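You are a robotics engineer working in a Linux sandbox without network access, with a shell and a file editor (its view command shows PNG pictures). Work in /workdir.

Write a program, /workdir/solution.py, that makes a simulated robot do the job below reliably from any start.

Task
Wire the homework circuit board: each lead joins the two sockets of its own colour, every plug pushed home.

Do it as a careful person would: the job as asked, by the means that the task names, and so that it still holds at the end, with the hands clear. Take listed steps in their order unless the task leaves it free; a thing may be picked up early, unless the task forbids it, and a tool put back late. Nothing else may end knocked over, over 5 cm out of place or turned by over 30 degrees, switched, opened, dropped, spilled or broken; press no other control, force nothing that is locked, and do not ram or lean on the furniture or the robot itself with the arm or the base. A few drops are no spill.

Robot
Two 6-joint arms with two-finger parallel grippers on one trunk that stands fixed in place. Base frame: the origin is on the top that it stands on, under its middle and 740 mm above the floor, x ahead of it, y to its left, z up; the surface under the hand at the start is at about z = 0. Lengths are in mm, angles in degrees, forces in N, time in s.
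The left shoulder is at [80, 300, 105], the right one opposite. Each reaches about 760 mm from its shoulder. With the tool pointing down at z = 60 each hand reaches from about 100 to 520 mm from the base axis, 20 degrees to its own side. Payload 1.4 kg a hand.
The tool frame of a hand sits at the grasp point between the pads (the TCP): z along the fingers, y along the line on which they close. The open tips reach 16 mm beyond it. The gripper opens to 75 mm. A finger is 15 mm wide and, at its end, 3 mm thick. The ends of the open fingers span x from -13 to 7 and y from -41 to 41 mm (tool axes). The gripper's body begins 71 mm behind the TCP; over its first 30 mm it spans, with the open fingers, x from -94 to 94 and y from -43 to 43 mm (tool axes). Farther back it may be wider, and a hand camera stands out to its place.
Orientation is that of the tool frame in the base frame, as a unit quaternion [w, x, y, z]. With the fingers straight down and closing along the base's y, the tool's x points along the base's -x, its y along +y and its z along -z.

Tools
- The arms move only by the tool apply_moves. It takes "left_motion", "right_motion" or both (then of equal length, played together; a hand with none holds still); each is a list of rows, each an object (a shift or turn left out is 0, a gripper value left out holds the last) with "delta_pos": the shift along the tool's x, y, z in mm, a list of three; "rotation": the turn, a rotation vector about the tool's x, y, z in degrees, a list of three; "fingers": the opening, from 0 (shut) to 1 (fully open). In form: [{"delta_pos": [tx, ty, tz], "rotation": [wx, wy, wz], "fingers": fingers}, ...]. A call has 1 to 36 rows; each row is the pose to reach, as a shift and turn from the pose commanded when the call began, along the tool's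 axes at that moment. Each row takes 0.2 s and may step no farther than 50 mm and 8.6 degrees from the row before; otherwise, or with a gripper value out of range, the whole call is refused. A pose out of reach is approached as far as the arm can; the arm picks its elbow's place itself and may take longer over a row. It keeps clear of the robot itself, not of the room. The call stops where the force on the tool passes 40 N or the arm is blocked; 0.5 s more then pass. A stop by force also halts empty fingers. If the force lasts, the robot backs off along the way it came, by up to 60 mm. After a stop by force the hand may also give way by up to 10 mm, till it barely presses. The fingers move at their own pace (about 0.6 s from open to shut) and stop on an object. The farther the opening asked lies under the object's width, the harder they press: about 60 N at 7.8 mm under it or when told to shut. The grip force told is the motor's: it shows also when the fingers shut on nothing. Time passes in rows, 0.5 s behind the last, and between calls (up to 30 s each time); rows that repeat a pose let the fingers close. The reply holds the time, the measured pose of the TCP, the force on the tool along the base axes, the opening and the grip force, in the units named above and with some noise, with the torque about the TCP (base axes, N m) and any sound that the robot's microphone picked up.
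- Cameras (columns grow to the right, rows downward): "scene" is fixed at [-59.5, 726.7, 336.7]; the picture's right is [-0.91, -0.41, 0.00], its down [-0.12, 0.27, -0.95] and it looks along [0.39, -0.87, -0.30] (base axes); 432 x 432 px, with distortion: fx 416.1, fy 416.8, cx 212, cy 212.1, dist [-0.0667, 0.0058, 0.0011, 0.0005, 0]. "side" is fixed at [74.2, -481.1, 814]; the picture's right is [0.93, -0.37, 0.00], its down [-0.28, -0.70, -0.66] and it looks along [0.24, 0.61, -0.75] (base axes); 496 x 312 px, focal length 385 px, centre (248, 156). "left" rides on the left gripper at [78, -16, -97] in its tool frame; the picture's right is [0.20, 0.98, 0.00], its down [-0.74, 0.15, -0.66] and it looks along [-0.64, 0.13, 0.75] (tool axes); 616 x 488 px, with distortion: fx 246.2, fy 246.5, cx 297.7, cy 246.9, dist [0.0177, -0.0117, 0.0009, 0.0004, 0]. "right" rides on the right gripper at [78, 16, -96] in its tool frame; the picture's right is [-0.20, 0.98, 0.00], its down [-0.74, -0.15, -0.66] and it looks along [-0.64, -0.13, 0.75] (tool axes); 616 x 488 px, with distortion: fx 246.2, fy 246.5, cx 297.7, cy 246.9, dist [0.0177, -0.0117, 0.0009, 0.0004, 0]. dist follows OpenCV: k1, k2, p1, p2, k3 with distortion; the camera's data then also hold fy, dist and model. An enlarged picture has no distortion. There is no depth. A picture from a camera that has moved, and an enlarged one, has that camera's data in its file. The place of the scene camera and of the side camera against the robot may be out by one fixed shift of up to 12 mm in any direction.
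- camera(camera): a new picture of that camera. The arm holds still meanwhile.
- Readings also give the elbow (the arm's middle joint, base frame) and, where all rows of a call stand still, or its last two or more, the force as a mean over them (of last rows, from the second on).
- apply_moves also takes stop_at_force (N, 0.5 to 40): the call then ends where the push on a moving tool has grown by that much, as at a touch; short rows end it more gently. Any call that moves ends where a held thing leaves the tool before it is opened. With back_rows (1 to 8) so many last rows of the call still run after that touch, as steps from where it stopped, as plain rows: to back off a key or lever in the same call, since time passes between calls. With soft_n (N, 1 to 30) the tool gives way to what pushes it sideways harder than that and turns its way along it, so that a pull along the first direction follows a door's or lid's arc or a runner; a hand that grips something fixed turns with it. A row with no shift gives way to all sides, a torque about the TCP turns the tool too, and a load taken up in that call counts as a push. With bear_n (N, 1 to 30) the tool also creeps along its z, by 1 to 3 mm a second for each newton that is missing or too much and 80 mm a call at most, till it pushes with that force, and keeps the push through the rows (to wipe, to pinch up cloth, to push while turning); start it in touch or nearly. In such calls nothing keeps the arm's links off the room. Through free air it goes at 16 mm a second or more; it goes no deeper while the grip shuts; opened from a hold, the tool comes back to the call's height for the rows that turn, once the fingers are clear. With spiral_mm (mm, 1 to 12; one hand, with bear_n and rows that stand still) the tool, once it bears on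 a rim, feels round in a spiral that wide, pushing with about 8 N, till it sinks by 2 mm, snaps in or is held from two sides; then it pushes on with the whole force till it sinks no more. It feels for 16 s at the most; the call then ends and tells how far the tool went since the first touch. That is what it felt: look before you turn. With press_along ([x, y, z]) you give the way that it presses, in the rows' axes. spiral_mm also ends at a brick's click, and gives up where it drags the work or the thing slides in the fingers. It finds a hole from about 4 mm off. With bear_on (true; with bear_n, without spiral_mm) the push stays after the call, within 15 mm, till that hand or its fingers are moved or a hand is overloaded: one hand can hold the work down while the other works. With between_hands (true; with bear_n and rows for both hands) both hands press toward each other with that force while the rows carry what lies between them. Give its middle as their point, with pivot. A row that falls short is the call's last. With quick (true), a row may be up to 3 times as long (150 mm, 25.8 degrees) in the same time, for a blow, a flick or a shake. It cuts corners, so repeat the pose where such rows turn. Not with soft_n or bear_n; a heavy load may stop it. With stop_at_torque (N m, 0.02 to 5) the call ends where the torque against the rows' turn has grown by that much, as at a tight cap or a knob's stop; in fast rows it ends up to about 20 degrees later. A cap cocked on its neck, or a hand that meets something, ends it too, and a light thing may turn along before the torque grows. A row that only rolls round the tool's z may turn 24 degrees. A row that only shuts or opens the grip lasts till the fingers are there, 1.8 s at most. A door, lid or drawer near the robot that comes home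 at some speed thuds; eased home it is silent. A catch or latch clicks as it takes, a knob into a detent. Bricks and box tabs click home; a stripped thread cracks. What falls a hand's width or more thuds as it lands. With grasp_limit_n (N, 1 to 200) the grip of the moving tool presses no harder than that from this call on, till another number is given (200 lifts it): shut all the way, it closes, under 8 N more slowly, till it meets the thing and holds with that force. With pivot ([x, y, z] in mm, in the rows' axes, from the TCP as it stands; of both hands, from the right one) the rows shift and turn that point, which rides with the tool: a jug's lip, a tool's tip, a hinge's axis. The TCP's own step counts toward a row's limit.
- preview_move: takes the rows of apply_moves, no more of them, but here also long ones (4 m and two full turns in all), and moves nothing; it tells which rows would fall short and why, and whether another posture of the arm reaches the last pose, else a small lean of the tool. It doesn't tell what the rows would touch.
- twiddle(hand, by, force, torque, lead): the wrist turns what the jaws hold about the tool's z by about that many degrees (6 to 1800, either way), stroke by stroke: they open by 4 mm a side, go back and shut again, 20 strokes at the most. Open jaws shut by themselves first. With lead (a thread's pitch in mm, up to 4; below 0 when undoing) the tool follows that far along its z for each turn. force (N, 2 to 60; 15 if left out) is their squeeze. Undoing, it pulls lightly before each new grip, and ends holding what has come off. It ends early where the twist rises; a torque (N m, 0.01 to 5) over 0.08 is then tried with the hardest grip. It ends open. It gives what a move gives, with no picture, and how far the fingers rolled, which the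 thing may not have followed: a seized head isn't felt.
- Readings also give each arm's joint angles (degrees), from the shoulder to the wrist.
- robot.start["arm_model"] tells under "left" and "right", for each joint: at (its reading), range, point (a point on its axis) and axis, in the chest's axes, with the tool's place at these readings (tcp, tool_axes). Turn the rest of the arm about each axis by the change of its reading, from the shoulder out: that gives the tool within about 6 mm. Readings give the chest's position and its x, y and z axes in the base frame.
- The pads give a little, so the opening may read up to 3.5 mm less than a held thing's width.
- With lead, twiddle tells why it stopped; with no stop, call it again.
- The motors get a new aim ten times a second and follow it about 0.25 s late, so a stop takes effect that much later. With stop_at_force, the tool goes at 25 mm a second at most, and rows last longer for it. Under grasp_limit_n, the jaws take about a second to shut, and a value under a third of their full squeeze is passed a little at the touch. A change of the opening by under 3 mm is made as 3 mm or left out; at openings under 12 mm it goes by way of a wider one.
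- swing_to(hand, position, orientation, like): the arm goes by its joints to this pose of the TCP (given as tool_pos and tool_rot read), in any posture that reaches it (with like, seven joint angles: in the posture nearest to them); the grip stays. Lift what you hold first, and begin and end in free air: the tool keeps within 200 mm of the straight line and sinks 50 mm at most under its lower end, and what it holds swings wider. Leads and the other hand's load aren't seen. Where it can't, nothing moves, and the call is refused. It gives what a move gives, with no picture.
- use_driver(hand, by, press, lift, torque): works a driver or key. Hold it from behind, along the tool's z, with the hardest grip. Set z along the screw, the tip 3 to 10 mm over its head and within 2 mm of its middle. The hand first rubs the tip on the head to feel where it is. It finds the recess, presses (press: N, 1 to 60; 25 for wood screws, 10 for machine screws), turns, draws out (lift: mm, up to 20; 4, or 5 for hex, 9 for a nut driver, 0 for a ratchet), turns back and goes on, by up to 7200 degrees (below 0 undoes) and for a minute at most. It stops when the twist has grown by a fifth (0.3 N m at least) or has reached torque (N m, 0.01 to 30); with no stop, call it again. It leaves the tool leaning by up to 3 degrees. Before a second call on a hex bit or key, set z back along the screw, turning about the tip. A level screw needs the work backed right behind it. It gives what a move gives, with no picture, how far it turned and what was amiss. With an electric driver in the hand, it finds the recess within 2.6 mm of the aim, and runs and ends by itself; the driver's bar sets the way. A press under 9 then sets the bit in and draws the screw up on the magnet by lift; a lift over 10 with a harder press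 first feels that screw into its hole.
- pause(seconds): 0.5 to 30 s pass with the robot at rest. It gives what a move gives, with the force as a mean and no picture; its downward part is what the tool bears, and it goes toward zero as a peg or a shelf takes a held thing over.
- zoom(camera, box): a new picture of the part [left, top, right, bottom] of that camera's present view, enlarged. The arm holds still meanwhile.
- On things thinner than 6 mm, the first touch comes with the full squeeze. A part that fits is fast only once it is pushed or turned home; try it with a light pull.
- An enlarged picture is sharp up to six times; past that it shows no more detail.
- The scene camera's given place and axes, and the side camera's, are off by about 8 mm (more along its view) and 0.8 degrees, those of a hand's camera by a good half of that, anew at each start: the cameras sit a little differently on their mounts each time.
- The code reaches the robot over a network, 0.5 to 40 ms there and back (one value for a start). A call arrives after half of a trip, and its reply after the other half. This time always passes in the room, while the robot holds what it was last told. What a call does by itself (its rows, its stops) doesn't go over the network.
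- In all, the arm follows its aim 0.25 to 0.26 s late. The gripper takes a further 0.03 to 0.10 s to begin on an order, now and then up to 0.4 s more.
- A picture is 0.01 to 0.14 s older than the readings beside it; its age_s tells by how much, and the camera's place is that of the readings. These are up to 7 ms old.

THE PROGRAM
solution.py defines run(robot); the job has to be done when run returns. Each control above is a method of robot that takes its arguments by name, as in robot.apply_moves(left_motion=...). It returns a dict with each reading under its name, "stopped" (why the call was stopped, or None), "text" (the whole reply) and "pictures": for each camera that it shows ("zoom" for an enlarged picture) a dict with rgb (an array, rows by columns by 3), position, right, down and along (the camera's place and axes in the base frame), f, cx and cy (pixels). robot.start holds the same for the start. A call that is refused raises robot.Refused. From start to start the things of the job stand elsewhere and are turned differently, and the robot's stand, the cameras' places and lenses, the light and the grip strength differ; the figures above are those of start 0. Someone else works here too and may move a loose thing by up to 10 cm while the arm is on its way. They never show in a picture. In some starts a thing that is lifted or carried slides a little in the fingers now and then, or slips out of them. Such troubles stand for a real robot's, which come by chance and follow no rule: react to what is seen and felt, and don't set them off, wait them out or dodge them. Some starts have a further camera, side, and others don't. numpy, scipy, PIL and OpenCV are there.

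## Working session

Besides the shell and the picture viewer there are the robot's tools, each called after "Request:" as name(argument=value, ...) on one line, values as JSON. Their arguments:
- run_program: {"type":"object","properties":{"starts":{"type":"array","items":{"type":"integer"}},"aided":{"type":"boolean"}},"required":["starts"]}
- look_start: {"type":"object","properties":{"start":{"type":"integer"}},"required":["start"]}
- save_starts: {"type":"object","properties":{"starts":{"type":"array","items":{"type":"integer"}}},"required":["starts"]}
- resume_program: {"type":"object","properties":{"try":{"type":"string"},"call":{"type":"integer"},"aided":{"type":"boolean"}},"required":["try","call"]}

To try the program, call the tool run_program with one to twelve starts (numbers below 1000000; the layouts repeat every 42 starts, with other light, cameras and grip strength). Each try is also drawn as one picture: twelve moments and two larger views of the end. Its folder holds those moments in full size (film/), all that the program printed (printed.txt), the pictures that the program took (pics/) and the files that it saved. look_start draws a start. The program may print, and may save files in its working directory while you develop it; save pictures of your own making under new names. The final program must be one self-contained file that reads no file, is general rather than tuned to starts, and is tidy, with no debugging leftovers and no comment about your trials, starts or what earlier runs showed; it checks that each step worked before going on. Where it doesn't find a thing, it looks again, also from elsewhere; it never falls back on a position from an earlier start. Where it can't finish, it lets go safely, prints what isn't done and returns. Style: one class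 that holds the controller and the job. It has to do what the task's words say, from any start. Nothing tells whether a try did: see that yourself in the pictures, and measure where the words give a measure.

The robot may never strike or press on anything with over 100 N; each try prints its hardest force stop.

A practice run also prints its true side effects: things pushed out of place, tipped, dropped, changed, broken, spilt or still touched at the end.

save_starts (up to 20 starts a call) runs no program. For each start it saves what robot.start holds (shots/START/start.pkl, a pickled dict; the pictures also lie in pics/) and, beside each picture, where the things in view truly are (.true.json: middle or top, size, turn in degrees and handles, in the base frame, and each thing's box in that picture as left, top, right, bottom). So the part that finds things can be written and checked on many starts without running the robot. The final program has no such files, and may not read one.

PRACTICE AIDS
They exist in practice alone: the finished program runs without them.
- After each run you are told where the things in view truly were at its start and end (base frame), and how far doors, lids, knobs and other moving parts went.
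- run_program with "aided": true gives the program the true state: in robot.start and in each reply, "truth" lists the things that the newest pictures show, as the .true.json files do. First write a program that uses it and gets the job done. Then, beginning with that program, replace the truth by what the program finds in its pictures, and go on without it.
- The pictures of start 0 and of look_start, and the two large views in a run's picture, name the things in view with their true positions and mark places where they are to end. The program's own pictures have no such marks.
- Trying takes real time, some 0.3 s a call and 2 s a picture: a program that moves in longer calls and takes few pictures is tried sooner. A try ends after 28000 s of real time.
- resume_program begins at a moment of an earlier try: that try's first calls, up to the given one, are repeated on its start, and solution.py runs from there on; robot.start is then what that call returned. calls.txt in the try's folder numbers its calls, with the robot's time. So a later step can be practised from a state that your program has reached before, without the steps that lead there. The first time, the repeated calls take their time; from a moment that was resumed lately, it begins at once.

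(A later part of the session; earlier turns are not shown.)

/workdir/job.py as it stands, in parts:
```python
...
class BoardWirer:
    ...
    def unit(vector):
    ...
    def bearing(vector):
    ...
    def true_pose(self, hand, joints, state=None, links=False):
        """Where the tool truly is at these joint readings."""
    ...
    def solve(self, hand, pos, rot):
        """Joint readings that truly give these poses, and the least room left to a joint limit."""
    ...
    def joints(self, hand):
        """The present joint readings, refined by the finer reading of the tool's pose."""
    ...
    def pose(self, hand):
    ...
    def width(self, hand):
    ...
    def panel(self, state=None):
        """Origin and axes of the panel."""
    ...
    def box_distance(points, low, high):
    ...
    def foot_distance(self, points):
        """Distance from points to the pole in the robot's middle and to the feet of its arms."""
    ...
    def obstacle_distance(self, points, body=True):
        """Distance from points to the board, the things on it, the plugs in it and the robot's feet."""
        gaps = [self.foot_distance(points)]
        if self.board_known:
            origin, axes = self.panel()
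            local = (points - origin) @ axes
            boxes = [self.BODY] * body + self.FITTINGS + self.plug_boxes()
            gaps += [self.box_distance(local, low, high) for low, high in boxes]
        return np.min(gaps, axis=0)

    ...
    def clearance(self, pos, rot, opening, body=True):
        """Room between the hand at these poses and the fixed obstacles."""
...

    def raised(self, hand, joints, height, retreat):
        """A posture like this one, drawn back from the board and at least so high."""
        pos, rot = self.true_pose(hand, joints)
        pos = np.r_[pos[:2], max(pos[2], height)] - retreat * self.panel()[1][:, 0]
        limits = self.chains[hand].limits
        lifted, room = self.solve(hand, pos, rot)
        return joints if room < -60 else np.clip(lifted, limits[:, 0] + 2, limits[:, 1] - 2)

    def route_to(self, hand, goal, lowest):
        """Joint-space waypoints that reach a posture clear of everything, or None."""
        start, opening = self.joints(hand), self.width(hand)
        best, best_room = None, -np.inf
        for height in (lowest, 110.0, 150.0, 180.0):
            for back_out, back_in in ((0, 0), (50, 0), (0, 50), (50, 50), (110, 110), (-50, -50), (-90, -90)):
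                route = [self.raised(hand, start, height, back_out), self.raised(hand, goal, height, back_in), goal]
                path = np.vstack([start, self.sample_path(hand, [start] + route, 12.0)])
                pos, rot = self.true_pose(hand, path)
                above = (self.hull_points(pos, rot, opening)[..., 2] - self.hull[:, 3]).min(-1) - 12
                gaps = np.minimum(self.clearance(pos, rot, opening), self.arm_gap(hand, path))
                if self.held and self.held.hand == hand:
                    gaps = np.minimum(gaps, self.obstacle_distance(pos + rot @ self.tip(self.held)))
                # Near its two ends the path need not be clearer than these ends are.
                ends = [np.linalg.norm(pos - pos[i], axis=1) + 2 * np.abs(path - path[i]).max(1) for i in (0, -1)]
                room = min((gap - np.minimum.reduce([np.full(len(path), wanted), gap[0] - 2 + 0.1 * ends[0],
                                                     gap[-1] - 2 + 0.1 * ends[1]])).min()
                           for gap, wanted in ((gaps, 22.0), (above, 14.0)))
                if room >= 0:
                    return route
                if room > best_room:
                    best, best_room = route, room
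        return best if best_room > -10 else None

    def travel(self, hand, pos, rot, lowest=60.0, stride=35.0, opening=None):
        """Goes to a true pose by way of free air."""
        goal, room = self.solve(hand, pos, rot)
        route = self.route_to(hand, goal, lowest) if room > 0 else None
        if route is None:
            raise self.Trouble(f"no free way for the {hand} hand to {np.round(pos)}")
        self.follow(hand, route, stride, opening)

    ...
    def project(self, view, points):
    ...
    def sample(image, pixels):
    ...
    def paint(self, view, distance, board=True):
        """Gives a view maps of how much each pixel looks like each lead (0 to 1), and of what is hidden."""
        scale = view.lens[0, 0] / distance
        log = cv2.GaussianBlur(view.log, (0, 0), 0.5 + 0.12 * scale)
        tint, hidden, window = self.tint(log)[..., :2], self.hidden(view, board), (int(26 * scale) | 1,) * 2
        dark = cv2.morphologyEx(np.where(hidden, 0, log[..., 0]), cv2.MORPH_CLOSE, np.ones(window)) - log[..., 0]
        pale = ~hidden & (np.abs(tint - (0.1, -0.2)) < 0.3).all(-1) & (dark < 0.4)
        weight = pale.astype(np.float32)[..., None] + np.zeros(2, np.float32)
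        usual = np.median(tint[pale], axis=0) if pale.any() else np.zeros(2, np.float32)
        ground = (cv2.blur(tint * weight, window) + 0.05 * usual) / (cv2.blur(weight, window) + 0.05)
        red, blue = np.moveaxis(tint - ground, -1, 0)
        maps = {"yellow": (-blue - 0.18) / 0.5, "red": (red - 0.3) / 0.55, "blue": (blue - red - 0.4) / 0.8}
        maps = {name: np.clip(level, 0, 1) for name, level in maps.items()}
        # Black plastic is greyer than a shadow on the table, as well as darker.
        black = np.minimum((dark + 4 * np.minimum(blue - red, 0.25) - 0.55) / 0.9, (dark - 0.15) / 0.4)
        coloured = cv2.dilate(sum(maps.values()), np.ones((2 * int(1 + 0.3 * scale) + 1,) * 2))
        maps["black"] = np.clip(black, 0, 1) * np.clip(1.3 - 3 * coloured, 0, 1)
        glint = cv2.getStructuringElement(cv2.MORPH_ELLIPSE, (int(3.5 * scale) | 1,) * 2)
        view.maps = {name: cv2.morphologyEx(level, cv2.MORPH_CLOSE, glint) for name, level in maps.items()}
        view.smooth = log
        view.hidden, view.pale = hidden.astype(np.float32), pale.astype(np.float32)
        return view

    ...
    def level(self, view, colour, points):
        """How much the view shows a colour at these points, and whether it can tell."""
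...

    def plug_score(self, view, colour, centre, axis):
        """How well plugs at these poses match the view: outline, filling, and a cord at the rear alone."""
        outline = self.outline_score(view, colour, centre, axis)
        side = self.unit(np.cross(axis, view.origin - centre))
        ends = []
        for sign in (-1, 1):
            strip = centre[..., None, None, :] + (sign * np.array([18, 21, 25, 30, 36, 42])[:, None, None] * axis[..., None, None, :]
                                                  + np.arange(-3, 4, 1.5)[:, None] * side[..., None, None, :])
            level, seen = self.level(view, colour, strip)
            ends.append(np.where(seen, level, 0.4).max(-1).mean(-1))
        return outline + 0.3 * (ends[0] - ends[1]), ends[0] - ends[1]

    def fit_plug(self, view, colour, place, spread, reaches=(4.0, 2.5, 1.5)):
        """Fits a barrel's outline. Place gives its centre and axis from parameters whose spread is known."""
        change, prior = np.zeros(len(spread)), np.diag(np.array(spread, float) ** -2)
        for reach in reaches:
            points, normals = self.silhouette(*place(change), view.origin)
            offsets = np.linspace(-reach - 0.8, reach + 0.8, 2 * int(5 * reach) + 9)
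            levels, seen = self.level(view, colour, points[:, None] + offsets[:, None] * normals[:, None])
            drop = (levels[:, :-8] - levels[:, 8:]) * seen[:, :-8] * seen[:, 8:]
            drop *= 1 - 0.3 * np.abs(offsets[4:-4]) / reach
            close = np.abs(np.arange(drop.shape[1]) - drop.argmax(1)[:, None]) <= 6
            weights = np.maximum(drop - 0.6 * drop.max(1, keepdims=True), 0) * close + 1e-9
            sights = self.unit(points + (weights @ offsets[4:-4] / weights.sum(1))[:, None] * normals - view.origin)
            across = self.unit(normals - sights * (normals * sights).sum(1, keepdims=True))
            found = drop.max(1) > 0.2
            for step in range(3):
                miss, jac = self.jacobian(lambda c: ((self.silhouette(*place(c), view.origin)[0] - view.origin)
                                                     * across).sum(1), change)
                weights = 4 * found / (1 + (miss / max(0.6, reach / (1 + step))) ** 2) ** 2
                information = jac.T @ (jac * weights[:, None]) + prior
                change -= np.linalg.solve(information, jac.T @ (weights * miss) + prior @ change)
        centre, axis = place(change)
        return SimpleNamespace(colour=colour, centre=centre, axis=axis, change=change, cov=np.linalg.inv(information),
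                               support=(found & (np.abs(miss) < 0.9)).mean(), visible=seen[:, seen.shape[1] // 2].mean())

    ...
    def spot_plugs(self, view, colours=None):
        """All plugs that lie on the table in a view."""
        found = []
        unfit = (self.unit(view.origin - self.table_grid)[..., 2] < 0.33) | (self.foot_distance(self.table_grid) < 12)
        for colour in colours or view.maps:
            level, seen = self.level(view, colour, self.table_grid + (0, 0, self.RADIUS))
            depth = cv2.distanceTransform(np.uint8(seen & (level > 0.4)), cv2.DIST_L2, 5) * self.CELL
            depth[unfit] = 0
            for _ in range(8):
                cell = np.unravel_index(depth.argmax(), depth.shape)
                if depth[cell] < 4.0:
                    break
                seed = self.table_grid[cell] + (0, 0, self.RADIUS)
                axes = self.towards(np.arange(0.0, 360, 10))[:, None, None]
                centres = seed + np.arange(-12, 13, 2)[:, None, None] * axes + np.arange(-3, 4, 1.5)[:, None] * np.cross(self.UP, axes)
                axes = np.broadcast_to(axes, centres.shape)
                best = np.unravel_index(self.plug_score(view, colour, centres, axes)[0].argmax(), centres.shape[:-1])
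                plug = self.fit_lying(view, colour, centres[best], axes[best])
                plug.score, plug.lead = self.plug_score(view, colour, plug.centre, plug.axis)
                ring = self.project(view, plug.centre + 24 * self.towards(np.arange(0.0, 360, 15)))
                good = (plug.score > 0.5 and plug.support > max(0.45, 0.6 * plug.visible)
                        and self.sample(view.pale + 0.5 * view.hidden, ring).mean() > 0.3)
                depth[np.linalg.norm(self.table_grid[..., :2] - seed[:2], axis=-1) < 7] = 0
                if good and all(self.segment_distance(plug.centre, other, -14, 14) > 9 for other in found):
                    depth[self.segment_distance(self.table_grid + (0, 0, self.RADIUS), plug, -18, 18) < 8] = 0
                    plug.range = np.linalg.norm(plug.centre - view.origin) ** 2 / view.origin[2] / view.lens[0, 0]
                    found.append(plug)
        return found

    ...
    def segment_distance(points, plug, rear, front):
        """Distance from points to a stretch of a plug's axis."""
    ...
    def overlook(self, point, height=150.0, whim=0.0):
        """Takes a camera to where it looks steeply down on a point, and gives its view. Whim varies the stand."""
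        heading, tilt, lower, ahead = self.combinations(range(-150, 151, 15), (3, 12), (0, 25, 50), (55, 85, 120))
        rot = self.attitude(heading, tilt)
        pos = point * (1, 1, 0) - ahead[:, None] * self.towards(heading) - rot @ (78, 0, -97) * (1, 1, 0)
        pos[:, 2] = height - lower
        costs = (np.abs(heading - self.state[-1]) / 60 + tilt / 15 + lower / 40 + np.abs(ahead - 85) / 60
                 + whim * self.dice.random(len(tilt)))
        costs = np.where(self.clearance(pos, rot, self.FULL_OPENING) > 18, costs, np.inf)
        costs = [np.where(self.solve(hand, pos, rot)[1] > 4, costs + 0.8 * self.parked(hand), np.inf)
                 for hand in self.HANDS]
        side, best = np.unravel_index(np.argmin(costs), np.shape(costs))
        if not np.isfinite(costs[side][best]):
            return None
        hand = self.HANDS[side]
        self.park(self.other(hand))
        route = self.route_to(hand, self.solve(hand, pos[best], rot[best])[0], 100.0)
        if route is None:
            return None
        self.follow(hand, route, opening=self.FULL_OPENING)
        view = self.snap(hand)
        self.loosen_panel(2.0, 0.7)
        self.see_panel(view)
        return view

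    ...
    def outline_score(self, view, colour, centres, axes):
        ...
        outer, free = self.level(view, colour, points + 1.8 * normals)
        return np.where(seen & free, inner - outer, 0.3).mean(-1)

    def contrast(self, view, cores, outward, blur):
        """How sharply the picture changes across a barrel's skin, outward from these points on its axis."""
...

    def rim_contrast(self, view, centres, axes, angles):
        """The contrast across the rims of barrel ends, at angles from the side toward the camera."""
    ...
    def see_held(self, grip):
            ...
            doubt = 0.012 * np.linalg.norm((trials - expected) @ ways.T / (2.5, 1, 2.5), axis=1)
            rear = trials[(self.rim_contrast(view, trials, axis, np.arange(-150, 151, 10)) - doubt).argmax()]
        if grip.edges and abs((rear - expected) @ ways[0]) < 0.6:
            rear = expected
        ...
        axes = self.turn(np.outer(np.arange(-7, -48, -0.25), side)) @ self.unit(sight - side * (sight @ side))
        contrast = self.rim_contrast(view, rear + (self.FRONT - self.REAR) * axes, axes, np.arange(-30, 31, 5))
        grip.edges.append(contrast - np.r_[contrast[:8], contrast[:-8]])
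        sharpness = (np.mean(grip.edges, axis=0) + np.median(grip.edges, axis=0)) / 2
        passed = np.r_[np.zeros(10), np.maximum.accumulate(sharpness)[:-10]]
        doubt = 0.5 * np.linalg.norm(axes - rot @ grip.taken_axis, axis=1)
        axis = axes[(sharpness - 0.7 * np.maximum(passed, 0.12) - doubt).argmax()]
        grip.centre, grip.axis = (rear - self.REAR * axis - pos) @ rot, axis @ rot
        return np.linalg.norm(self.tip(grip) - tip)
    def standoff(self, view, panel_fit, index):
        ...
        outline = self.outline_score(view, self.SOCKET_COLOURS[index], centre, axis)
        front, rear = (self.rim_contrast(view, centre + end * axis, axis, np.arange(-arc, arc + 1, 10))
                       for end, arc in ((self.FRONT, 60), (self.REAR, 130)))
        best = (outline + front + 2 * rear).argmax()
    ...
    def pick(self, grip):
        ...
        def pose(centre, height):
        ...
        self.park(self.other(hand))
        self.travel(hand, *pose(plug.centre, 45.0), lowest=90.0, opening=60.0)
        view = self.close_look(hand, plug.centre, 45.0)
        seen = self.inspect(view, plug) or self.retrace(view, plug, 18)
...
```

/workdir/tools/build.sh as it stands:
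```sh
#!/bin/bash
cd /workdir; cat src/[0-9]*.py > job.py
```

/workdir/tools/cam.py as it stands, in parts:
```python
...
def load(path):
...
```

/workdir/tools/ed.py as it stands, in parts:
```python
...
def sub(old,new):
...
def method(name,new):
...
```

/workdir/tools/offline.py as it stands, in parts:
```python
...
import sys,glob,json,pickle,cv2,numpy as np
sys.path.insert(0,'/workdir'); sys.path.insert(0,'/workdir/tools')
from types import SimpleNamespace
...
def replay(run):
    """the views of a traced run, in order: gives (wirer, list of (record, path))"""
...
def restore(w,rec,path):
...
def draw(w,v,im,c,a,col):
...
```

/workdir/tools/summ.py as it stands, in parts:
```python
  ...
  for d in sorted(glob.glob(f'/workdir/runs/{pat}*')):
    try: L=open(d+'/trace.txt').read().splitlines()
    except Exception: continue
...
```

```bash
cd /workdir && cp job.py /tmp/job_old.py && python3 - <<'E'
import sys; sys.path.insert(0,'tools')
from ed import *
method('raised','''
    def raised(self, hand, joints, height, retreat):
        """A posture like this one, drawn back from the board and at least so high, with the elbow still bent."""
        chain, (pos, rot) = self.chains[hand], self.true_pose(hand, joints)
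        pos = np.r_[pos[:2], max(pos[2], height)] - retreat * self.panel()[1][:, 0]
        inward = self.unit((chain.points[0] - pos) * (1, 1, 0))
        for lifted, room in zip(*self.solve(hand, pos + np.outer((0, 15, 30, 50), inward), np.array([rot] * 4))):
            if room > -60 and lifted[2] > 30:
                return np.clip(lifted, chain.limits[:, 0] + 2, chain.limits[:, 1] - 2)
        return joints
''')
sub('''    def route_to(self, hand, goal, lowest):
        """Joint-space waypoints that reach a posture clear of everything, or None."""
        start, opening = self.joints(hand), self.width(hand)
''','''    def route_to(self, hand, goal, lowest, opening=None):
        """Joint-space waypoints that reach a posture clear of everything, or None."""
        start, opening = self.joints(hand), self.width(hand) if opening is None else opening
''')
sub("route = self.route_to(hand, goal, lowest) if room > 0 else None","route = self.route_to(hand, goal, lowest, opening) if room > 0 else None")
sub("route = self.route_to(hand, self.solve(hand, pos[best], rot[best])[0], 100.0)","route = self.route_to(hand, self.solve(hand, pos[best], rot[best])[0], 100.0, self.FULL_OPENING)")
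sub('''        self.travel(hand, *pose(plug.centre, 45.0), lowest=90.0, opening=60.0)
''','''        roomy = [opening for opening in (60.0, 46.0, 34.0)
                 if min(self.clearance(*pose(plug.centre, height), opening) for height in (45.0, 20.0)) > 10]
        self.travel(hand, *pose(plug.centre, 45.0), lowest=90.0, opening=max(roomy + [grip.opening]))
''')
sub('''        """Distance from points to the board, the things on it, the plugs in it and the robot's feet."""
        gaps = [self.foot_distance(points)]
''','''        """Distance from points to the board, the things on it, the plugs in it, the robot's feet and their plates."""
        gaps = [self.foot_distance(points)]
        gaps += [self.box_distance(points - chain.points[0] * (1, 1, 0), (-40, -102, -50), (38, 102, 12))
                 for chain in self.chains.values()]
''')
sub('''(self.foot_distance(self.table_grid) < 12)''','''(self.obstacle_distance(self.table_grid) < 4)''')

# held plug: front end
sub('''        contrast = self.rim_contrast(view, rear + (self.FRONT - self.REAR) * axes, axes, np.arange(-30, 31, 5))
        grip.edges.append(contrast - np.r_[contrast[:8], contrast[:-8]])
        sharpness = (np.mean(grip.edges, axis=0) + np.median(grip.edges, axis=0)) / 2
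        passed = np.r_[np.zeros(10), np.maximum.accumulate(sharpness)[:-10]]
        doubt = 0.5 * np.linalg.norm(axes - rot @ grip.taken_axis, axis=1)
        axis = axes[(sharpness - 0.7 * np.maximum(passed, 0.12) - doubt).argmax()]
''','''        cores, outward = self.rim(view, rear + (self.FRONT - self.REAR) * axes, axes, np.arange(-45, 46, 5))
        contrast = self.contrast(view, cores, outward)
        colour = self.level(view, grip.colour, cores + (self.RADIUS - 0.8) * outward)[0].max(-1)
        grip.edges.append([contrast - np.r_[contrast[:8], contrast[:-8]], np.minimum(colour, 0.1)])
        sharpness, colour = (np.mean(grip.edges, axis=0) + np.median(grip.edges, axis=0)) / 2
        passed = np.r_[np.zeros(10), np.maximum.accumulate(sharpness)[:-10]]
        doubt = np.minimum(1.5 * np.linalg.norm(axes - rot @ grip.taken_axis, axis=1), 0.3)
        axis = axes[(sharpness + 1.5 * colour - 0.7 * np.maximum(passed, 0.12) - doubt).argmax()]
''')
sub('''            rear = trials[(self.rim_contrast(view, trials, axis, np.arange(-150, 151, 10)) - doubt).argmax()]
''','''            contrast = self.contrast(view, *self.rim(view, trials, axis, np.arange(-150, 151, 10)))
            rear = trials[(contrast - doubt).argmax()]
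''')
sub('''        front, rear = (self.rim_contrast(view, centre + end * axis, axis, np.arange(-arc, arc + 1, 10))
''','''        front, rear = (self.contrast(view, *self.rim(view, centre + end * axis, axis, np.arange(-arc, arc + 1, 10)))
''')
sub("def contrast(self, view, cores, outward, blur):","def contrast(self, view, cores, outward, blur=0.35):")
method('rim_contrast','''
    def rim(self, view, centres, axes, angles):
        """The middles of barrel ends and the directions to their rims, at angles from the side toward the camera."""
        side = self.unit(np.cross(axes, view.origin - centres))[..., None, :]
        angles = np.radians(angles)[:, None]
        return centres[..., None, :], np.cos(angles) * np.cross(side, axes[..., None, :]) + np.sin(angles) * side
''')

# other leads that lie over a plug
sub('''        view.smooth = log
''','''        fringe = np.ones((2 * int(1 + 0.3 * scale) + 1,) * 2)
        view.covers = {name: cv2.dilate(sum(maps.values()) - level, fringe) for name, level in maps.items()}
        view.smooth = log
''')
sub('''        coloured = cv2.dilate(sum(maps.values()), np.ones((2 * int(1 + 0.3 * scale) + 1,) * 2))
        maps["black"] = np.clip(black, 0, 1) * np.clip(1.3 - 3 * coloured, 0, 1)
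''','''        fringe = np.ones((2 * int(1 + 0.3 * scale) + 1,) * 2)
        maps["black"] = np.clip(black, 0, 1) * np.clip(1.3 - 3 * cv2.dilate(sum(maps.values()), fringe), 0, 1)
''')
sub('''        fringe = np.ones((2 * int(1 + 0.3 * scale) + 1,) * 2)
        view.covers''','''        view.covers''')
sub('''    def plug_score(self, view''','''    def covered(self, view, colour, points):
        """Whether the view shows another lead at these points, in place of the one of this colour."""
        pixels = self.project(view, points)
        return (self.sample(view.covers[colour], pixels) > 0.6) & (self.sample(view.maps[colour], pixels) < 0.4)

    def plug_score(self, view''')
sub('''        return np.where(seen & free, inner - outer, 0.3).mean(-1)
''','''        seen &= ~self.covered(view, colour, points - 1.8 * normals)
        return np.where(seen & free, inner - outer, 0.3).mean(-1)
''')
sub('''            drop = (levels[:, :-8]''','''            seen &= ~self.covered(view, colour, points - 0.8 * normals)[:, None]
            drop = (levels[:, :-8]''')
E
bash tools/build.sh; cat > /tmp/reg.py <<'E'
import sys,re,time; sys.path.insert(0,'/workdir/tools'); sys.path.insert(0,'/tmp')
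from offline import *
import importlib; cls=importlib.import_module(sys.argv[1]).BoardWirer
out={}
for d in sorted(glob.glob('/workdir/runs/027_*')):
    run=d.split('/')[-1]; w,recs=replay(run); w.__class__=cls
    for l in open(d+'/trace.txt'):
        m=re.match(r'\[(\d+) \d+s\] +(survey|inspect (\w+) \[(.*?)\])',l)
        if not m: continue
        n=int(m[1]); 
        if n not in recs: continue
        v=restore(w,*recs[n])
        if m[3]: w.paint(v,np.linalg.norm(v.origin-np.r_[[float(x) for x in m[4].split()],6])); f=w.spot_plugs(v,[m[3]])
        else: w.paint(v,v.origin[2]); f=w.spot_plugs(v)
        T=[t for t in recs[n][0]['truth'] if t[1][2]<25]
        out[run,n,bool(m[3])]=[(p.colour,p.centre[:2].round(),round(float(p.score),2),round(p.support,2),any(t[0]==p.colour and np.linalg.norm(t[1]-p.centre)<25 for t in T)) for p in f if p.score>(.65 if m[3] else .5)]
pickle.dump(out,open(f'/tmp/reg_{sys.argv[1]}.pkl','wb'))
E
export OMP_NUM_THREADS=1; (time python3 /tmp/reg.py job_old) 2>&1 | tail -4 & (time python3 /tmp/reg.py job) 2>&1 | tail -4; wait
cat > /tmp/regc.py <<'E'
import pickle,numpy as np
A,B=(pickle.load(open(f'/tmp/reg_{n}.pkl','rb')) for n in ('job_old','job'))
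for z in (False,True):
    for D in (A,B): print('zoom' if z else 'survey','TP',sum(p[-1] for k in D if k[2]==z for p in D[k]),'FP',sum(not p[-1] for k in D if k[2]==z for p in D[k]))
for k in A:
    for X,Y,t in ((A,B,'lost'),(B,A,'new')):
        for p in X[k]:
            if not any(q[0]==p[0] and np.linalg.norm(q[1]-p[1])<4 for q in Y[k]) and (k[2] or (t=='lost')==p[-1]): print(t,k,p)
E
python3 /tmp/regc.py
```

```text
real	3m53.357s
user	3m45.478s
sys	0m4.892s

real	5m47.750s
user	5m43.177s
sys	0m3.702s
survey TP 574 FP 7
survey TP 589 FP 8
zoom TP 507 FP 2
zoom TP 511 FP 1
new ('027_start22', 118, True) ('black', array([221., 236.]), 0.79, np.float64(0.48), True)
new ('027_start23', 316, True) ('red', array([ 332., -141.]), 0.88, np.float64(0.58), True)
new ('027_start24', 57, False) ('black', array([271., 106.]), 0.53, np.float64(0.58), False)
new ('027_start24', 113, True) ('black', array([202., 146.]), 0.92, np.float64(0.55), True)
lost ('027_start24', 133, True) ('black', array([  80., -206.]), 0.65, np.float64(0.65), False)
lost ('027_start24', 183, False) ('blue', array([223., 211.]), 0.52, np.float64(0.48), True)
new ('027_start25', 595, False) ('yellow', array([294., 110.]), 0.67, np.float64(0.45), False)
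new ('027_start26', 509, False) ('red', array([324.,  17.]), 0.76, np.float64(0.55), False)
new ('027_start26', 534, True) ('yellow', array([256.,  47.]), 0.65, np.float64(0.65), True)
new ('027_start27', 376, False) ('black', array([305.,  13.]), 0.84, np.float64(0.55), False)
```

```bash
cd /workdir && cat > /tmp/dr.py <<'E'
import sys,re; sys.path.insert(0,'/workdir/tools')
from offline import *
ims=[]
for a in sys.argv[1:]:
    run,n,col=a.split(':'); n=int(n); w,recs=replay(run); v=restore(w,*recs[n])
    l=[l for l in open(f'/workdir/runs/{run}/trace.txt') if l.startswith(f'[{n} ') and 'inspect' in l]
    w.paint(v,np.linalg.norm(v.origin-np.r_[[float(x) for x in re.search(r'inspect \w+ \[(.*?)\]',l[0])[1].split()],6]) if l else v.origin[2])
    im=v.rgb[...,::-1].copy(); m=np.uint8(np.dstack([np.clip(v.covers[col],0,1)*120,v.maps[col]*255,v.maps[col]*255])).copy()
    for p in w.spot_plugs(v,[col]):
        for i in (im,m): draw(w,v,i,p.centre,p.axis,(0,200,0))
        print(a,p.centre,w.bearing(p.axis),p.score,p.support,p.visible)
    ims.append(cv2.resize(np.vstack([im,m]),None,fx=.7,fy=.7))
cv2.imwrite('/workdir/viz/a.png',np.hstack(ims))
E
python3 /tmp/dr.py 027_start22:118:black 027_start23:316:red 027_start24:113:black 027_start26:534:yellow
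```

```text
027_start22:118:black [218.3 260.3   6.2] 92.31005795823384 1.0789943 0.967741935483871 1.0
027_start22:118:black [221.5 235.7   5.9] -75.67562809595262 0.7929258 0.4838709677419355 0.7741935483870968
027_start23:316:red [ 331.8 -140.9    5.9] -70.87803120166413 0.88363767 0.5806451612903226 0.5806451612903226
027_start24:113:black [201.9 146.4   6. ] 93.03419825071428 0.91896504 0.5483870967741935 0.5483870967741935
027_start26:534:yellow [256.1  46.6   6.3] 163.1266759816698 0.65343565 0.6451612903225806 1.0
```

View /workdir/viz/a.png

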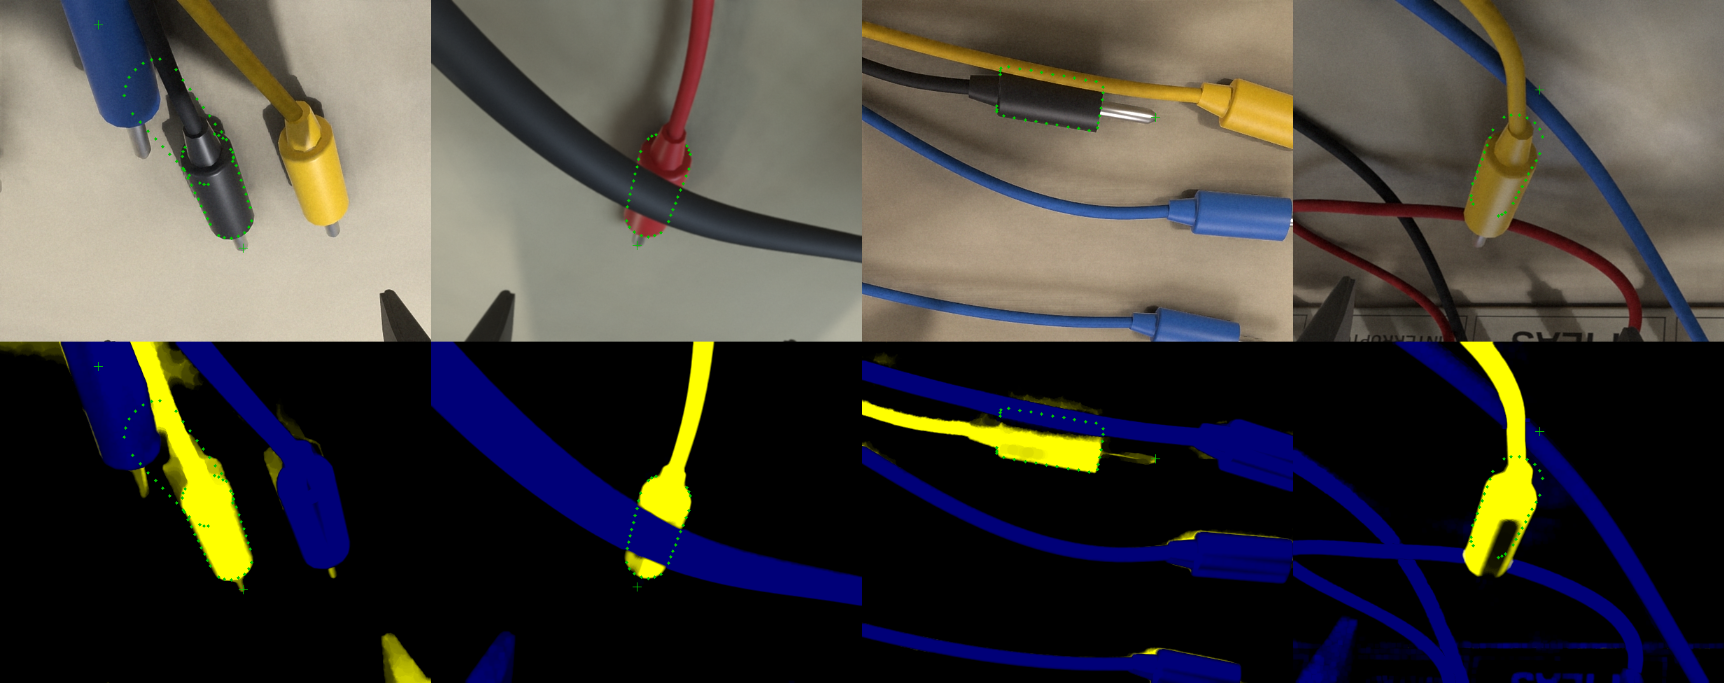

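```bash
cd /workdir && python3 - <<'E'
import sys; sys.path.insert(0,'tools')
from ed import *
sub("self.segment_distance(plug.centre, other, -14, 14) > 9","self.segment_distance(plug.centre, other, -22, 22) > 9")
E
bash tools/build.sh; grep CHECK runs/027_start25/trace.txt | head -9 | cut -c1-120; awk -F'[][ ]' '$2>=325 && $2<=366' runs/027_start25/trace.txt | grep -v "socket moved"| cut -c1-150; grep CHECK runs/027_start27/trace.txt | head -8 | cut -c1-120
```

```text
[87 140s] CHECK 7 gap -0.8 fit 209 rim 20 true gap 0.8 board [410.2  63.6] -17.0
[140 230s] CHECK 3 gap -0.5 fit 234 rim 20 true gap -0.4 board [410.2  63.6] -17.0
[221 350s] CHECK 2 gap -0.2 fit 215 rim 20 true gap -0.2 board [410.2  63.6] -17.0
[299 478s] CHECK 4 gap -0.5 fit 215 rim 20 true gap 0.6 board [411.4  64.5] -18.0
[356 578s] CHECK 6 gap 1.8 fit 170 rim 17 true gap 2.5 board [422.3  55.2] -13.0
[359 580s] CHECK 6 gap 2.0 fit 206 rim 16 true gap 2.5 board [422.3  55.2] -13.0
[362 582s] CHECK 6 gap 1.8 fit 166 rim 17 true gap 2.5 board [422.3  55.2] -13.0
[399 658s] CHECK 6 gap -0.5 fit 181 rim 19 true gap 0.6 board [422.3  55.2] -13.0
[453 755s] CHECK 1 gap -0.5 fit 179 rim 19 true gap 0.7 board [422.3  55.2] -13.0
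[327 521s]   holding [27.8 -5.  27.3] F [2.4, -1.9, 30.6] turn [1.9 1.6 0.8] 
[329 524s]   held change along -0.0 up -0.1 side -0.0 pitch -0.2 tip 0.2 looks 3
[332 525s]   held change along -0.0 up 0.1 side 0.0 pitch 0.3 tip 0.2 looks 4
[335 528s]     tip touch [-3.2 -0.3  4.9] axis [ 0.8 -0.6] F [-6.  0. -0.] lag 21
[336 533s]     tip feel_ [4.2 0.5 0.8] axis [-0.2  0.1] F [-3.  3. -1.] lag 17
[337 537s]     tip push_ [13.   0.2  0.5] axis [ 0.3 -0.6] F [-9. -2.  0.] lag 51
[338 542s]     tip push_ [15.5 -0.1  0.8] axis [ 0.4 -0.4] F [-12.   0.  -0.] lag 70
[339 546s]     tip push_ [17.2 -0.7  1. ] axis [-0.2  0.3] F [-17.  -1.   0.] lag 89
[340 550s]     tip push_ [19.5 -1.3  1.5] axis [-0.3  0.4] F [-21.  -2.  -2.] lag 108
[341 554s]     tip push_ [24.2 -2.8  1.7] axis [-1.4  1.2] F [-22.   2.   0.] lag 120
[342 558s]     tip push_ [40.9 -8.6  5.4] axis [-3.2  4.5] F [-19.   2.  -4.] lag 120
[345 562s]   held change along -0.0 up -0.0 side 0.0 pitch -0.0 tip 0.0 looks 5
[346 562s]     tip push_ [11.  -2.2  4.6] axis [-5.6  4.1] F [-2. -2. -1.] lag 0
[346 562s]    pushed True snap False at 27 N
[356 578s] CHECK 6 gap 1.8 fit 170 rim 17 true gap 2.5 board [422.3  55.2] -13.0
[359 580s] CHECK 6 gap 2.0 fit 206 rim 16 true gap 2.5 board [422.3  55.2] -13.0
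[362 582s] CHECK 6 gap 1.8 fit 166 rim 17 true gap 2.5 board [422.3  55.2] -13.0
[362 582s] STEP seated [2, 3, 4, 6, 7]
[109 173s] CHECK 7 gap 0.5 fit 225 rim 20 true gap 1.0 board [417.  177.7] -2.0
[163 271s] CHECK 3 gap -0.5 fit 228 rim 20 true gap -0.3 board [417.  177.7] -2.0
[245 397s] CHECK 4 gap -0.5 fit 212 rim 20 true gap -0.7 board [417.  177.7] -2.0
[300 491s] CHECK 2 gap -0.5 fit 201 rim 14 true gap -0.8 board [417.  177.7] -2.0
[352 578s] CHECK 6 gap 0.2 fit 178 rim 19 true gap 0.4 board [417.  177.7] -2.0
[426 696s] CHECK 1 gap -0.2 fit 164 rim 20 true gap 0.3 board [424.1 179.5] -4.0
[473 765s] CHECK 5 gap -0.2 fit 168 rim 19 true gap 0.9 board [424.1 179.5] -4.0
[523 842s] CHECK 0 gap -0.5 fit 120 rim 19 true gap -0.8 board [424.1 179.5] -4.0
```

```bash
cd /workdir && cat src/40_panel.py; awk 'length>120{print FILENAME":"FNR": "$0}' src/*.py; python3 -m pyflakes job.py 2>&1 | head
```

```text
    # ------------------------------------------------------------------ the panel

    def panel_outline(self):
        """Points on the rims of the discs and on the frame lines, with what is expected across them."""
        points, normals, discs = [], [], []
        for index, centre in enumerate(self.SOCKETS):
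            for angle in np.arange(24) * np.pi / 12:
                normal = np.array([0, np.cos(angle), np.sin(angle)])
                points.append(centre + self.DISC_RADIUS * normal), normals.append(normal), discs.append(index)
            for across in np.linspace(-14, 14, 5):
                for height in self.FRAME_LINES:
                    points.append(centre + (0, across, height)), normals.append(self.UP), discs.append(-1)
        discs = np.array(discs)
        contrast = [self.paint_tint(name) - self.paint_tint("panel") for name in self.SOCKET_COLOURS]
        channels = [{"yellow": 2, "blue": 0}.get(name, 1) for name in self.SOCKET_COLOURS]
        return SimpleNamespace(points=np.array(points), normals=np.array(normals), discs=discs,
                               contrast=np.array(contrast + [self.UP])[discs], channel=np.array(channels + [1])[discs])

    def panel_guesses(self, view, distances, yaws):
        """The best places for the row of discs, by matching it on upright planes in front of the camera."""
        step = 4
        across, up = np.meshgrid(np.arange(-168.0, 169.0), np.arange(20.0, -21.0, -1))
        row = np.zeros(across.shape + (3,), np.float32) + self.paint_tint("panel")
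        for centre, name in zip(self.SOCKETS, self.SOCKET_COLOURS):
            row[np.hypot(across + centre[1], up) < self.DISC_RADIUS] = self.paint_tint(name)
        row = cv2.GaussianBlur(row, (0, 0), step / 2)[::step, ::step].copy()
        image = cv2.GaussianBlur(self.tint(view.log), (0, 0), 1)
        across, up = np.meshgrid(np.arange(-480, 481, step), np.arange(64, -65, -step))
        plane = np.stack([0 * across, -across, up], -1)
        guesses = []
        for yaw in yaws:
            axes = self.turn([0, 0, yaw])
            for distance in distances:
                points = np.r_[view.origin[:2], self.SOCKET_HEIGHT] + (plane + (distance, 0, 0)) @ axes.T
                scores = cv2.matchTemplate(self.sample(image, self.project(view, points)), row, cv2.TM_CCOEFF_NORMED)
                _, score, _, (column, line) = cv2.minMaxLoc(scores)
                guesses.append((score, points[line + row.shape[0] // 2, column + row.shape[1] // 2], axes))
        return [guess[1:] for guess in sorted(guesses, key=lambda guess: -guess[0])[:6]]

    def panel_edges(self, view, origin, axes, reach):
        """Seeks each outline point within reach of its place; gives which were found, and their rays."""
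        outline, gap = self.outline, 6
        offsets = np.arange(-reach - 2, reach + 2.01, 0.25)
        points = (outline.points[:, None] + offsets[:, None] * outline.normals[:, None]) @ axes.T + origin
        pixels = self.pixels(view, points)
        found = (self.inside(view, pixels) & (points[..., 2] > 20)).all(1)
        logs, rows = self.sample(view.log, pixels), np.arange(len(points))
        grey = logs[rows, :, outline.channel]
        inner, outer = self.tint(logs[:, :-2 * gap]), self.tint(logs[:, 2 * gap:])
        pale = (np.abs(outer[..., 0]) < 0.35) & (np.abs(outer[..., 1] + 0.1) < 0.45)
        size = np.linalg.norm(outline.contrast, axis=1, keepdims=True)
        along = ((inner - outer) * outline.contrast[:, None]).sum(-1) / size
        right_colour = (along > 0.8 * np.linalg.norm(inner - outer, axis=-1)) & (along > 0.25 * size)
        rise = np.exp(grey[:, gap + 2:2 - gap]) - np.exp(grey[:, gap - 2:-gap - 2])
        before, middle, after = grey[:, :-2 * gap], grey[:, gap:-gap], grey[:, 2 * gap:]
        dark_line = (np.minimum(before, after) - middle > 0.04) & (np.abs(before - after) < 0.25)
        scores = pale * np.where(outline.discs[:, None] >= 0, right_colour * rise,
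                                 dark_line * ((before + after) / 2 - middle))
        peak, best = scores.argmax(1), scores.max(1)
        weights = np.maximum(scores - 0.6 * best[:, None], 0) * (np.abs(np.arange(scores.shape[1]) - peak[:, None]) <= gap)
        offset = weights @ offsets[gap:-gap] / (weights.sum(1) + 1e-9)
        found &= (best > 0) & (peak > 0) & (peak < scores.shape[1] - 1)
        return found, (outline.points + offset[:, None] * outline.normals) @ axes.T + origin

    def fit_panel(self, view, origin, axes):
        """Fits the panel's pose in the camera's frame, from a guess in the base frame."""
        outline, pivot = self.outline, np.array([0.0, 0.0, 150.0])
        origin, axes = (origin - view.origin) @ view.axes, view.axes.T @ axes
        prior = np.diag(np.r_[[15.0] * 3, [3.0] * 3] ** -2)

        def moved(change):
            turn = self.turn(change[3:])
            return turn @ (origin - pivot) + pivot + change[:3], turn @ axes

        def misses(change, rays, chosen):
            centre, frame = moved(change)
            eye, rays, discs = -centre @ frame, rays[chosen] @ frame, outline.discs[chosen]
            hits = eye - rays * eye[0] / rays[:, :1]
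            return np.where(discs >= 0, np.linalg.norm(hits - self.SOCKETS[discs], axis=1) - self.DISC_RADIUS,
                            hits[:, 2] - outline.points[chosen, 2])

        change = np.zeros(6)
        for reach in (8.0, 5.0, 3.0, 1.5):
            found, rays = self.panel_edges(view, *moved(change), reach)
            chosen = found & ((outline.discs >= 0) | (reach <= 3))
            if chosen.sum() < 20:
                return None
            for step in range(5):
                miss, jac = self.jacobian(lambda c: misses(c, rays, chosen), change)
                weights = 4 / (1 + (miss / max(0.3, reach / (2 + step))) ** 2) ** 2
                information = jac.T @ (jac * weights[:, None])
                change -= np.linalg.solve(information + prior, jac.T @ (weights * miss) + prior @ change)
        good = np.flatnonzero(chosen)[np.abs(misses(change, rays, chosen)) < 0.6]
        rims = np.bincount(outline.discs[good] + 1, minlength=9)[1:]
        if (rims >= 10).sum() < 2 or len(good) < max(45, 0.6 * chosen.sum()):
            return None
        centre, frame = moved(change)
        return SimpleNamespace(origin=centre, axes=frame, pivot=pivot, support=len(good), rims=rims,
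                               cov=np.linalg.inv(information / 2 + prior))

    def search_panel(self, view):
        """Finds the panel anywhere in a view; three discs must be there, as two colours occur twice."""
        fits = [self.fit_panel(view, *guess)
                for guess in self.panel_guesses(view, 110 * 1.04 ** np.arange(40), range(-42, 43, 6))]
        fits = [fit for fit in fits if fit and (fit.rims >= 10).sum() >= 3]
        return max(fits, key=lambda fit: fit.support, default=None)

    # ------------------------------------------------------------------ calibration

    def absorb(self, mismatch, noise):
        """Updates the calibration and the panel's pose so that a mismatch goes toward zero."""
        state = self.state
        for _ in range(2):
            miss, jac = self.jacobian(mismatch, state)
            gain = self.cov @ jac.T @ np.linalg.inv(jac @ self.cov @ jac.T + noise)
            state = self.state - gain @ (miss + jac @ (self.state - state))
        self.state, self.cov = state, self.cov - gain @ jac @ self.cov

    def loosen_panel(self, shift, turn):
        """Allows for the board having moved on the table."""
        self.cov[[-4, -3, -1], [-4, -3, -1]] += np.array([shift, shift, turn]) ** 2

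    def see_panel(self, view):
        """Measures the panel in a view and learns from it. Gives the fit, or None if it is not seen."""
        fit = self.fit_panel(view, *self.panel()) if self.board_known else None
        if fit is None or fit.support < 90:
            fit = max(filter(None, [fit, self.search_panel(view)]), key=lambda f: f.support, default=None)
        self.panel_seen = fit is not None
        if fit is None:
            return None

        def mismatch(state):
            eye, eye_axes = self.camera_pose(view.hand, view.joints, state)
            origin, axes = self.panel(state)
            turn = eye_axes.T @ axes @ fit.axes.T
            shift = (origin - eye) @ eye_axes - fit.pivot - turn @ (fit.origin - fit.pivot)
            return np.r_[shift, self.turn_vector(turn)]

        noise = fit.cov + np.diag(np.r_[[0.8] * 3, [0.25] * 3] ** 2)
        miss, jac = self.jacobian(mismatch, self.state)
        if not self.board_known or miss @ np.linalg.solve(jac @ self.cov @ jac.T + noise, miss) > 30:
            seen = view.origin + view.axes @ fit.origin
            self.state[[-4, -3, -1]] = *seen[:2], self.bearing(view.axes @ fit.axes[:, 0])
            self.loosen_panel(50.0, 10.0)
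        self.absorb(mismatch, noise)
        self.board_known = True
        self.place_view(view)
        return fit

    def see_fingers(self, views):
        """Places the camera against the fingers, by the outline that stays the same in several views."""
        view = views[0]
        corners = self.FINGER_OUTLINE + (0, view.opening / 2, 0)
        pieces = [a + (b - a) * (np.arange(count)[:, None] + 0.5) / count
                  for a, b, count in zip(corners, corners[1:], (14, 6, 2, 12, 6))]
        ways = np.repeat(self.unit(np.diff(corners, axis=0)), [len(piece) for piece in pieces], axis=0)
        points = np.vstack(pieces + [piece * (1, -1, 1) for piece in pieces])
        ways = np.vstack([ways, ways * (-1, 1, -1)])
        greys = [cv2.GaussianBlur(seen.log.mean(-1), (0, 0), 0.7) for seen in views]
        slopes = np.median(np.gradient(greys, axis=(2, 1)), axis=1).transpose(1, 2, 0).astype(np.float32)

        def expected(state, shift=0.0):
            place, axes = self.camera_in_tool(view.hand, state)
            return self.pixels(view, (points + shift - place) @ axes)

        normals = self.unit(expected(self.state, 0.1 * ways) - expected(self.state))[:, ::-1] * (1, -1)
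        axes, steps = self.camera_in_tool(view.hand)[1], np.arange(-10, 10.1, 0.5)
        shifts = np.array([axes @ (x, y, z) for x in steps for y in steps for z in (-6, -3, 0, 3, 6)])
        trials = expected(self.state, shifts[:, None])
        pixels = trials[np.minimum((self.sample(slopes, trials) * normals).sum(-1), 0.08).sum(-1).argmax()]
        offsets = np.arange(-2.5, 2.51, 0.25)
        rise = (self.sample(slopes, pixels[:, None] + offsets[:, None] * normals[:, None]) * normals[:, None]).sum(-1)
        weights = np.maximum(rise - 0.6 * rise.max(1, keepdims=True), 0) + 1e-9
        edges = pixels + (weights @ offsets / weights.sum(1))[:, None] * normals
        clear = rise.max(1) > 0.03
        if clear.mean() < 0.7:
            return False
        self.absorb(lambda state: ((expected(state) - edges) * normals).sum(1)[clear], np.eye(clear.sum()) * 0.8 ** 2)
        return True

    def find_board(self, hand):
        """Looks for the board from one high place after another."""
        side = 1 if hand == "left" else -1
        for x, y, z, heading in ((250, 150, 215, -8), (210, 60, 200, 5), (230, 260, 215, -25), (190, 200, 190, 0)):
            pos = np.array([x, side * y, z], float)
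            self.travel(hand, pos, self.attitude(side * heading + (side < 0) * 12, 36), lowest=150.0)
            view = self.snap(hand)
            if self.see_panel(view):
                return view
        raise self.Trouble("the board is not to be seen")

    def confirm_board(self):
        """Seeks the board afresh if the latest look did not show it."""
        if not self.panel_seen:
            hand = min(self.HANDS, key=self.parked)
            self.park(self.other(hand))
            self.find_board(hand)

    def calibrate(self, hand):
        """Views the panel in varied postures to learn the arm's joint offsets and the camera's place."""
        side = 1 if hand == "left" else -1
        views = [self.find_board(hand)]
        # Each stand: distance in front of the panel, place along it, height, heading and tilt.
        stands = [(130, -60, 130, 10, 15), (100, -40, 110, 35, 38), (150, 110, 120, -35, 8),
                  (90, 120, 110, -25, 42), (110, 40, 90, 0, 30), (160, 0, 150, 30, 25)]
        for ahead, along, height, heading, tilt in stands:
            origin, axes = self.panel()
            rot = self.attitude(self.state[-1] + side * heading, tilt)
            for nearer in range(0, 200, 25):
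                pos = origin * (1, 1, 0) + axes @ (-ahead, side * (along + nearer), height)
                if self.solve(hand, pos, rot)[1] > 4 and self.clearance(pos, rot, self.FULL_OPENING) > 25:
                    self.travel(hand, pos, rot)
                    views.append(self.snap(hand))
                    self.see_panel(views[-1])
                    break
        if len(views) < 3 or not self.see_fingers(views):
            raise self.Trouble(f"the {hand} camera does not show its fingers")

    def leave_start(self, hand):
        """Rises clear of anything on the table, then draws back."""
        pos, rot = self.pose(hand)
        self.move(hand, np.r_[pos[:2], 142.0], rot @ self.turn([0, -3, 0]), opening=self.FULL_OPENING)
        self.move(hand, np.array([pos[0] - 40, pos[1], 185.0]), self.attitude(0, 12), stride=25.0)

src/00_head.py:46:     FINGER_OUTLINE = np.array([(-29.2, 0, -14), (-6.5, 0, 16), (6, 0, 16), (6, 2.3, 16), (6, 7.2, -10.5), (6, 11.9, -22)])
src/30_camera.py:29:         return self.place_view(SimpleNamespace(hand=hand, rgb=np.asarray(data["rgb"]), opening=self.width(hand), lens=lens,
src/40_panel.py:60:         weights = np.maximum(scores - 0.6 * best[:, None], 0) * (np.abs(np.arange(scores.shape[1]) - peak[:, None]) <= gap)
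src/50_plugs.py:76:         return self.sample(view.maps[colour], pixels), self.inside(view, pixels) & (self.sample(view.hidden, pixels) < 0.5)
src/50_plugs.py:89:             strip = centre[..., None, None, :] + (sign * np.array([18, 21, 25, 30, 36, 42])[:, None, None] * axis[..., None, None, :]
src/50_plugs.py:118:                                support=(found & (np.abs(miss) < 0.9)).mean(), visible=seen[:, seen.shape[1] // 2].mean())
src/50_plugs.py:132:         unfit = (self.unit(view.origin - self.table_grid)[..., 2] < 0.33) | (self.obstacle_distance(self.table_grid) < 4)
src/50_plugs.py:143:                 centres = seed + np.arange(-12, 13, 2)[:, None, None] * axes + np.arange(-3, 4, 1.5)[:, None] * np.cross(self.UP, axes)
src/70_plan.py:13:         return SimpleNamespace(hand=hand, colour=colour, centre=centre, axis=axis, taken_axis=axis, edges=[], index=None)
src/70_plan.py:42:                 - self.BARE_SPOTS[spot, 0] / 30 + np.maximum(40 - joints[:, 4], 0) / 20 + 2 * self.failed_holds[hand][spot])
src/80_handle.py:229:             self.play(hand, np.vstack([self.sample_path(hand, [self.aims[hand], aims[0]], 12.0), aims]), self.aims[hand])
python3.13: No module named pyflakes
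```

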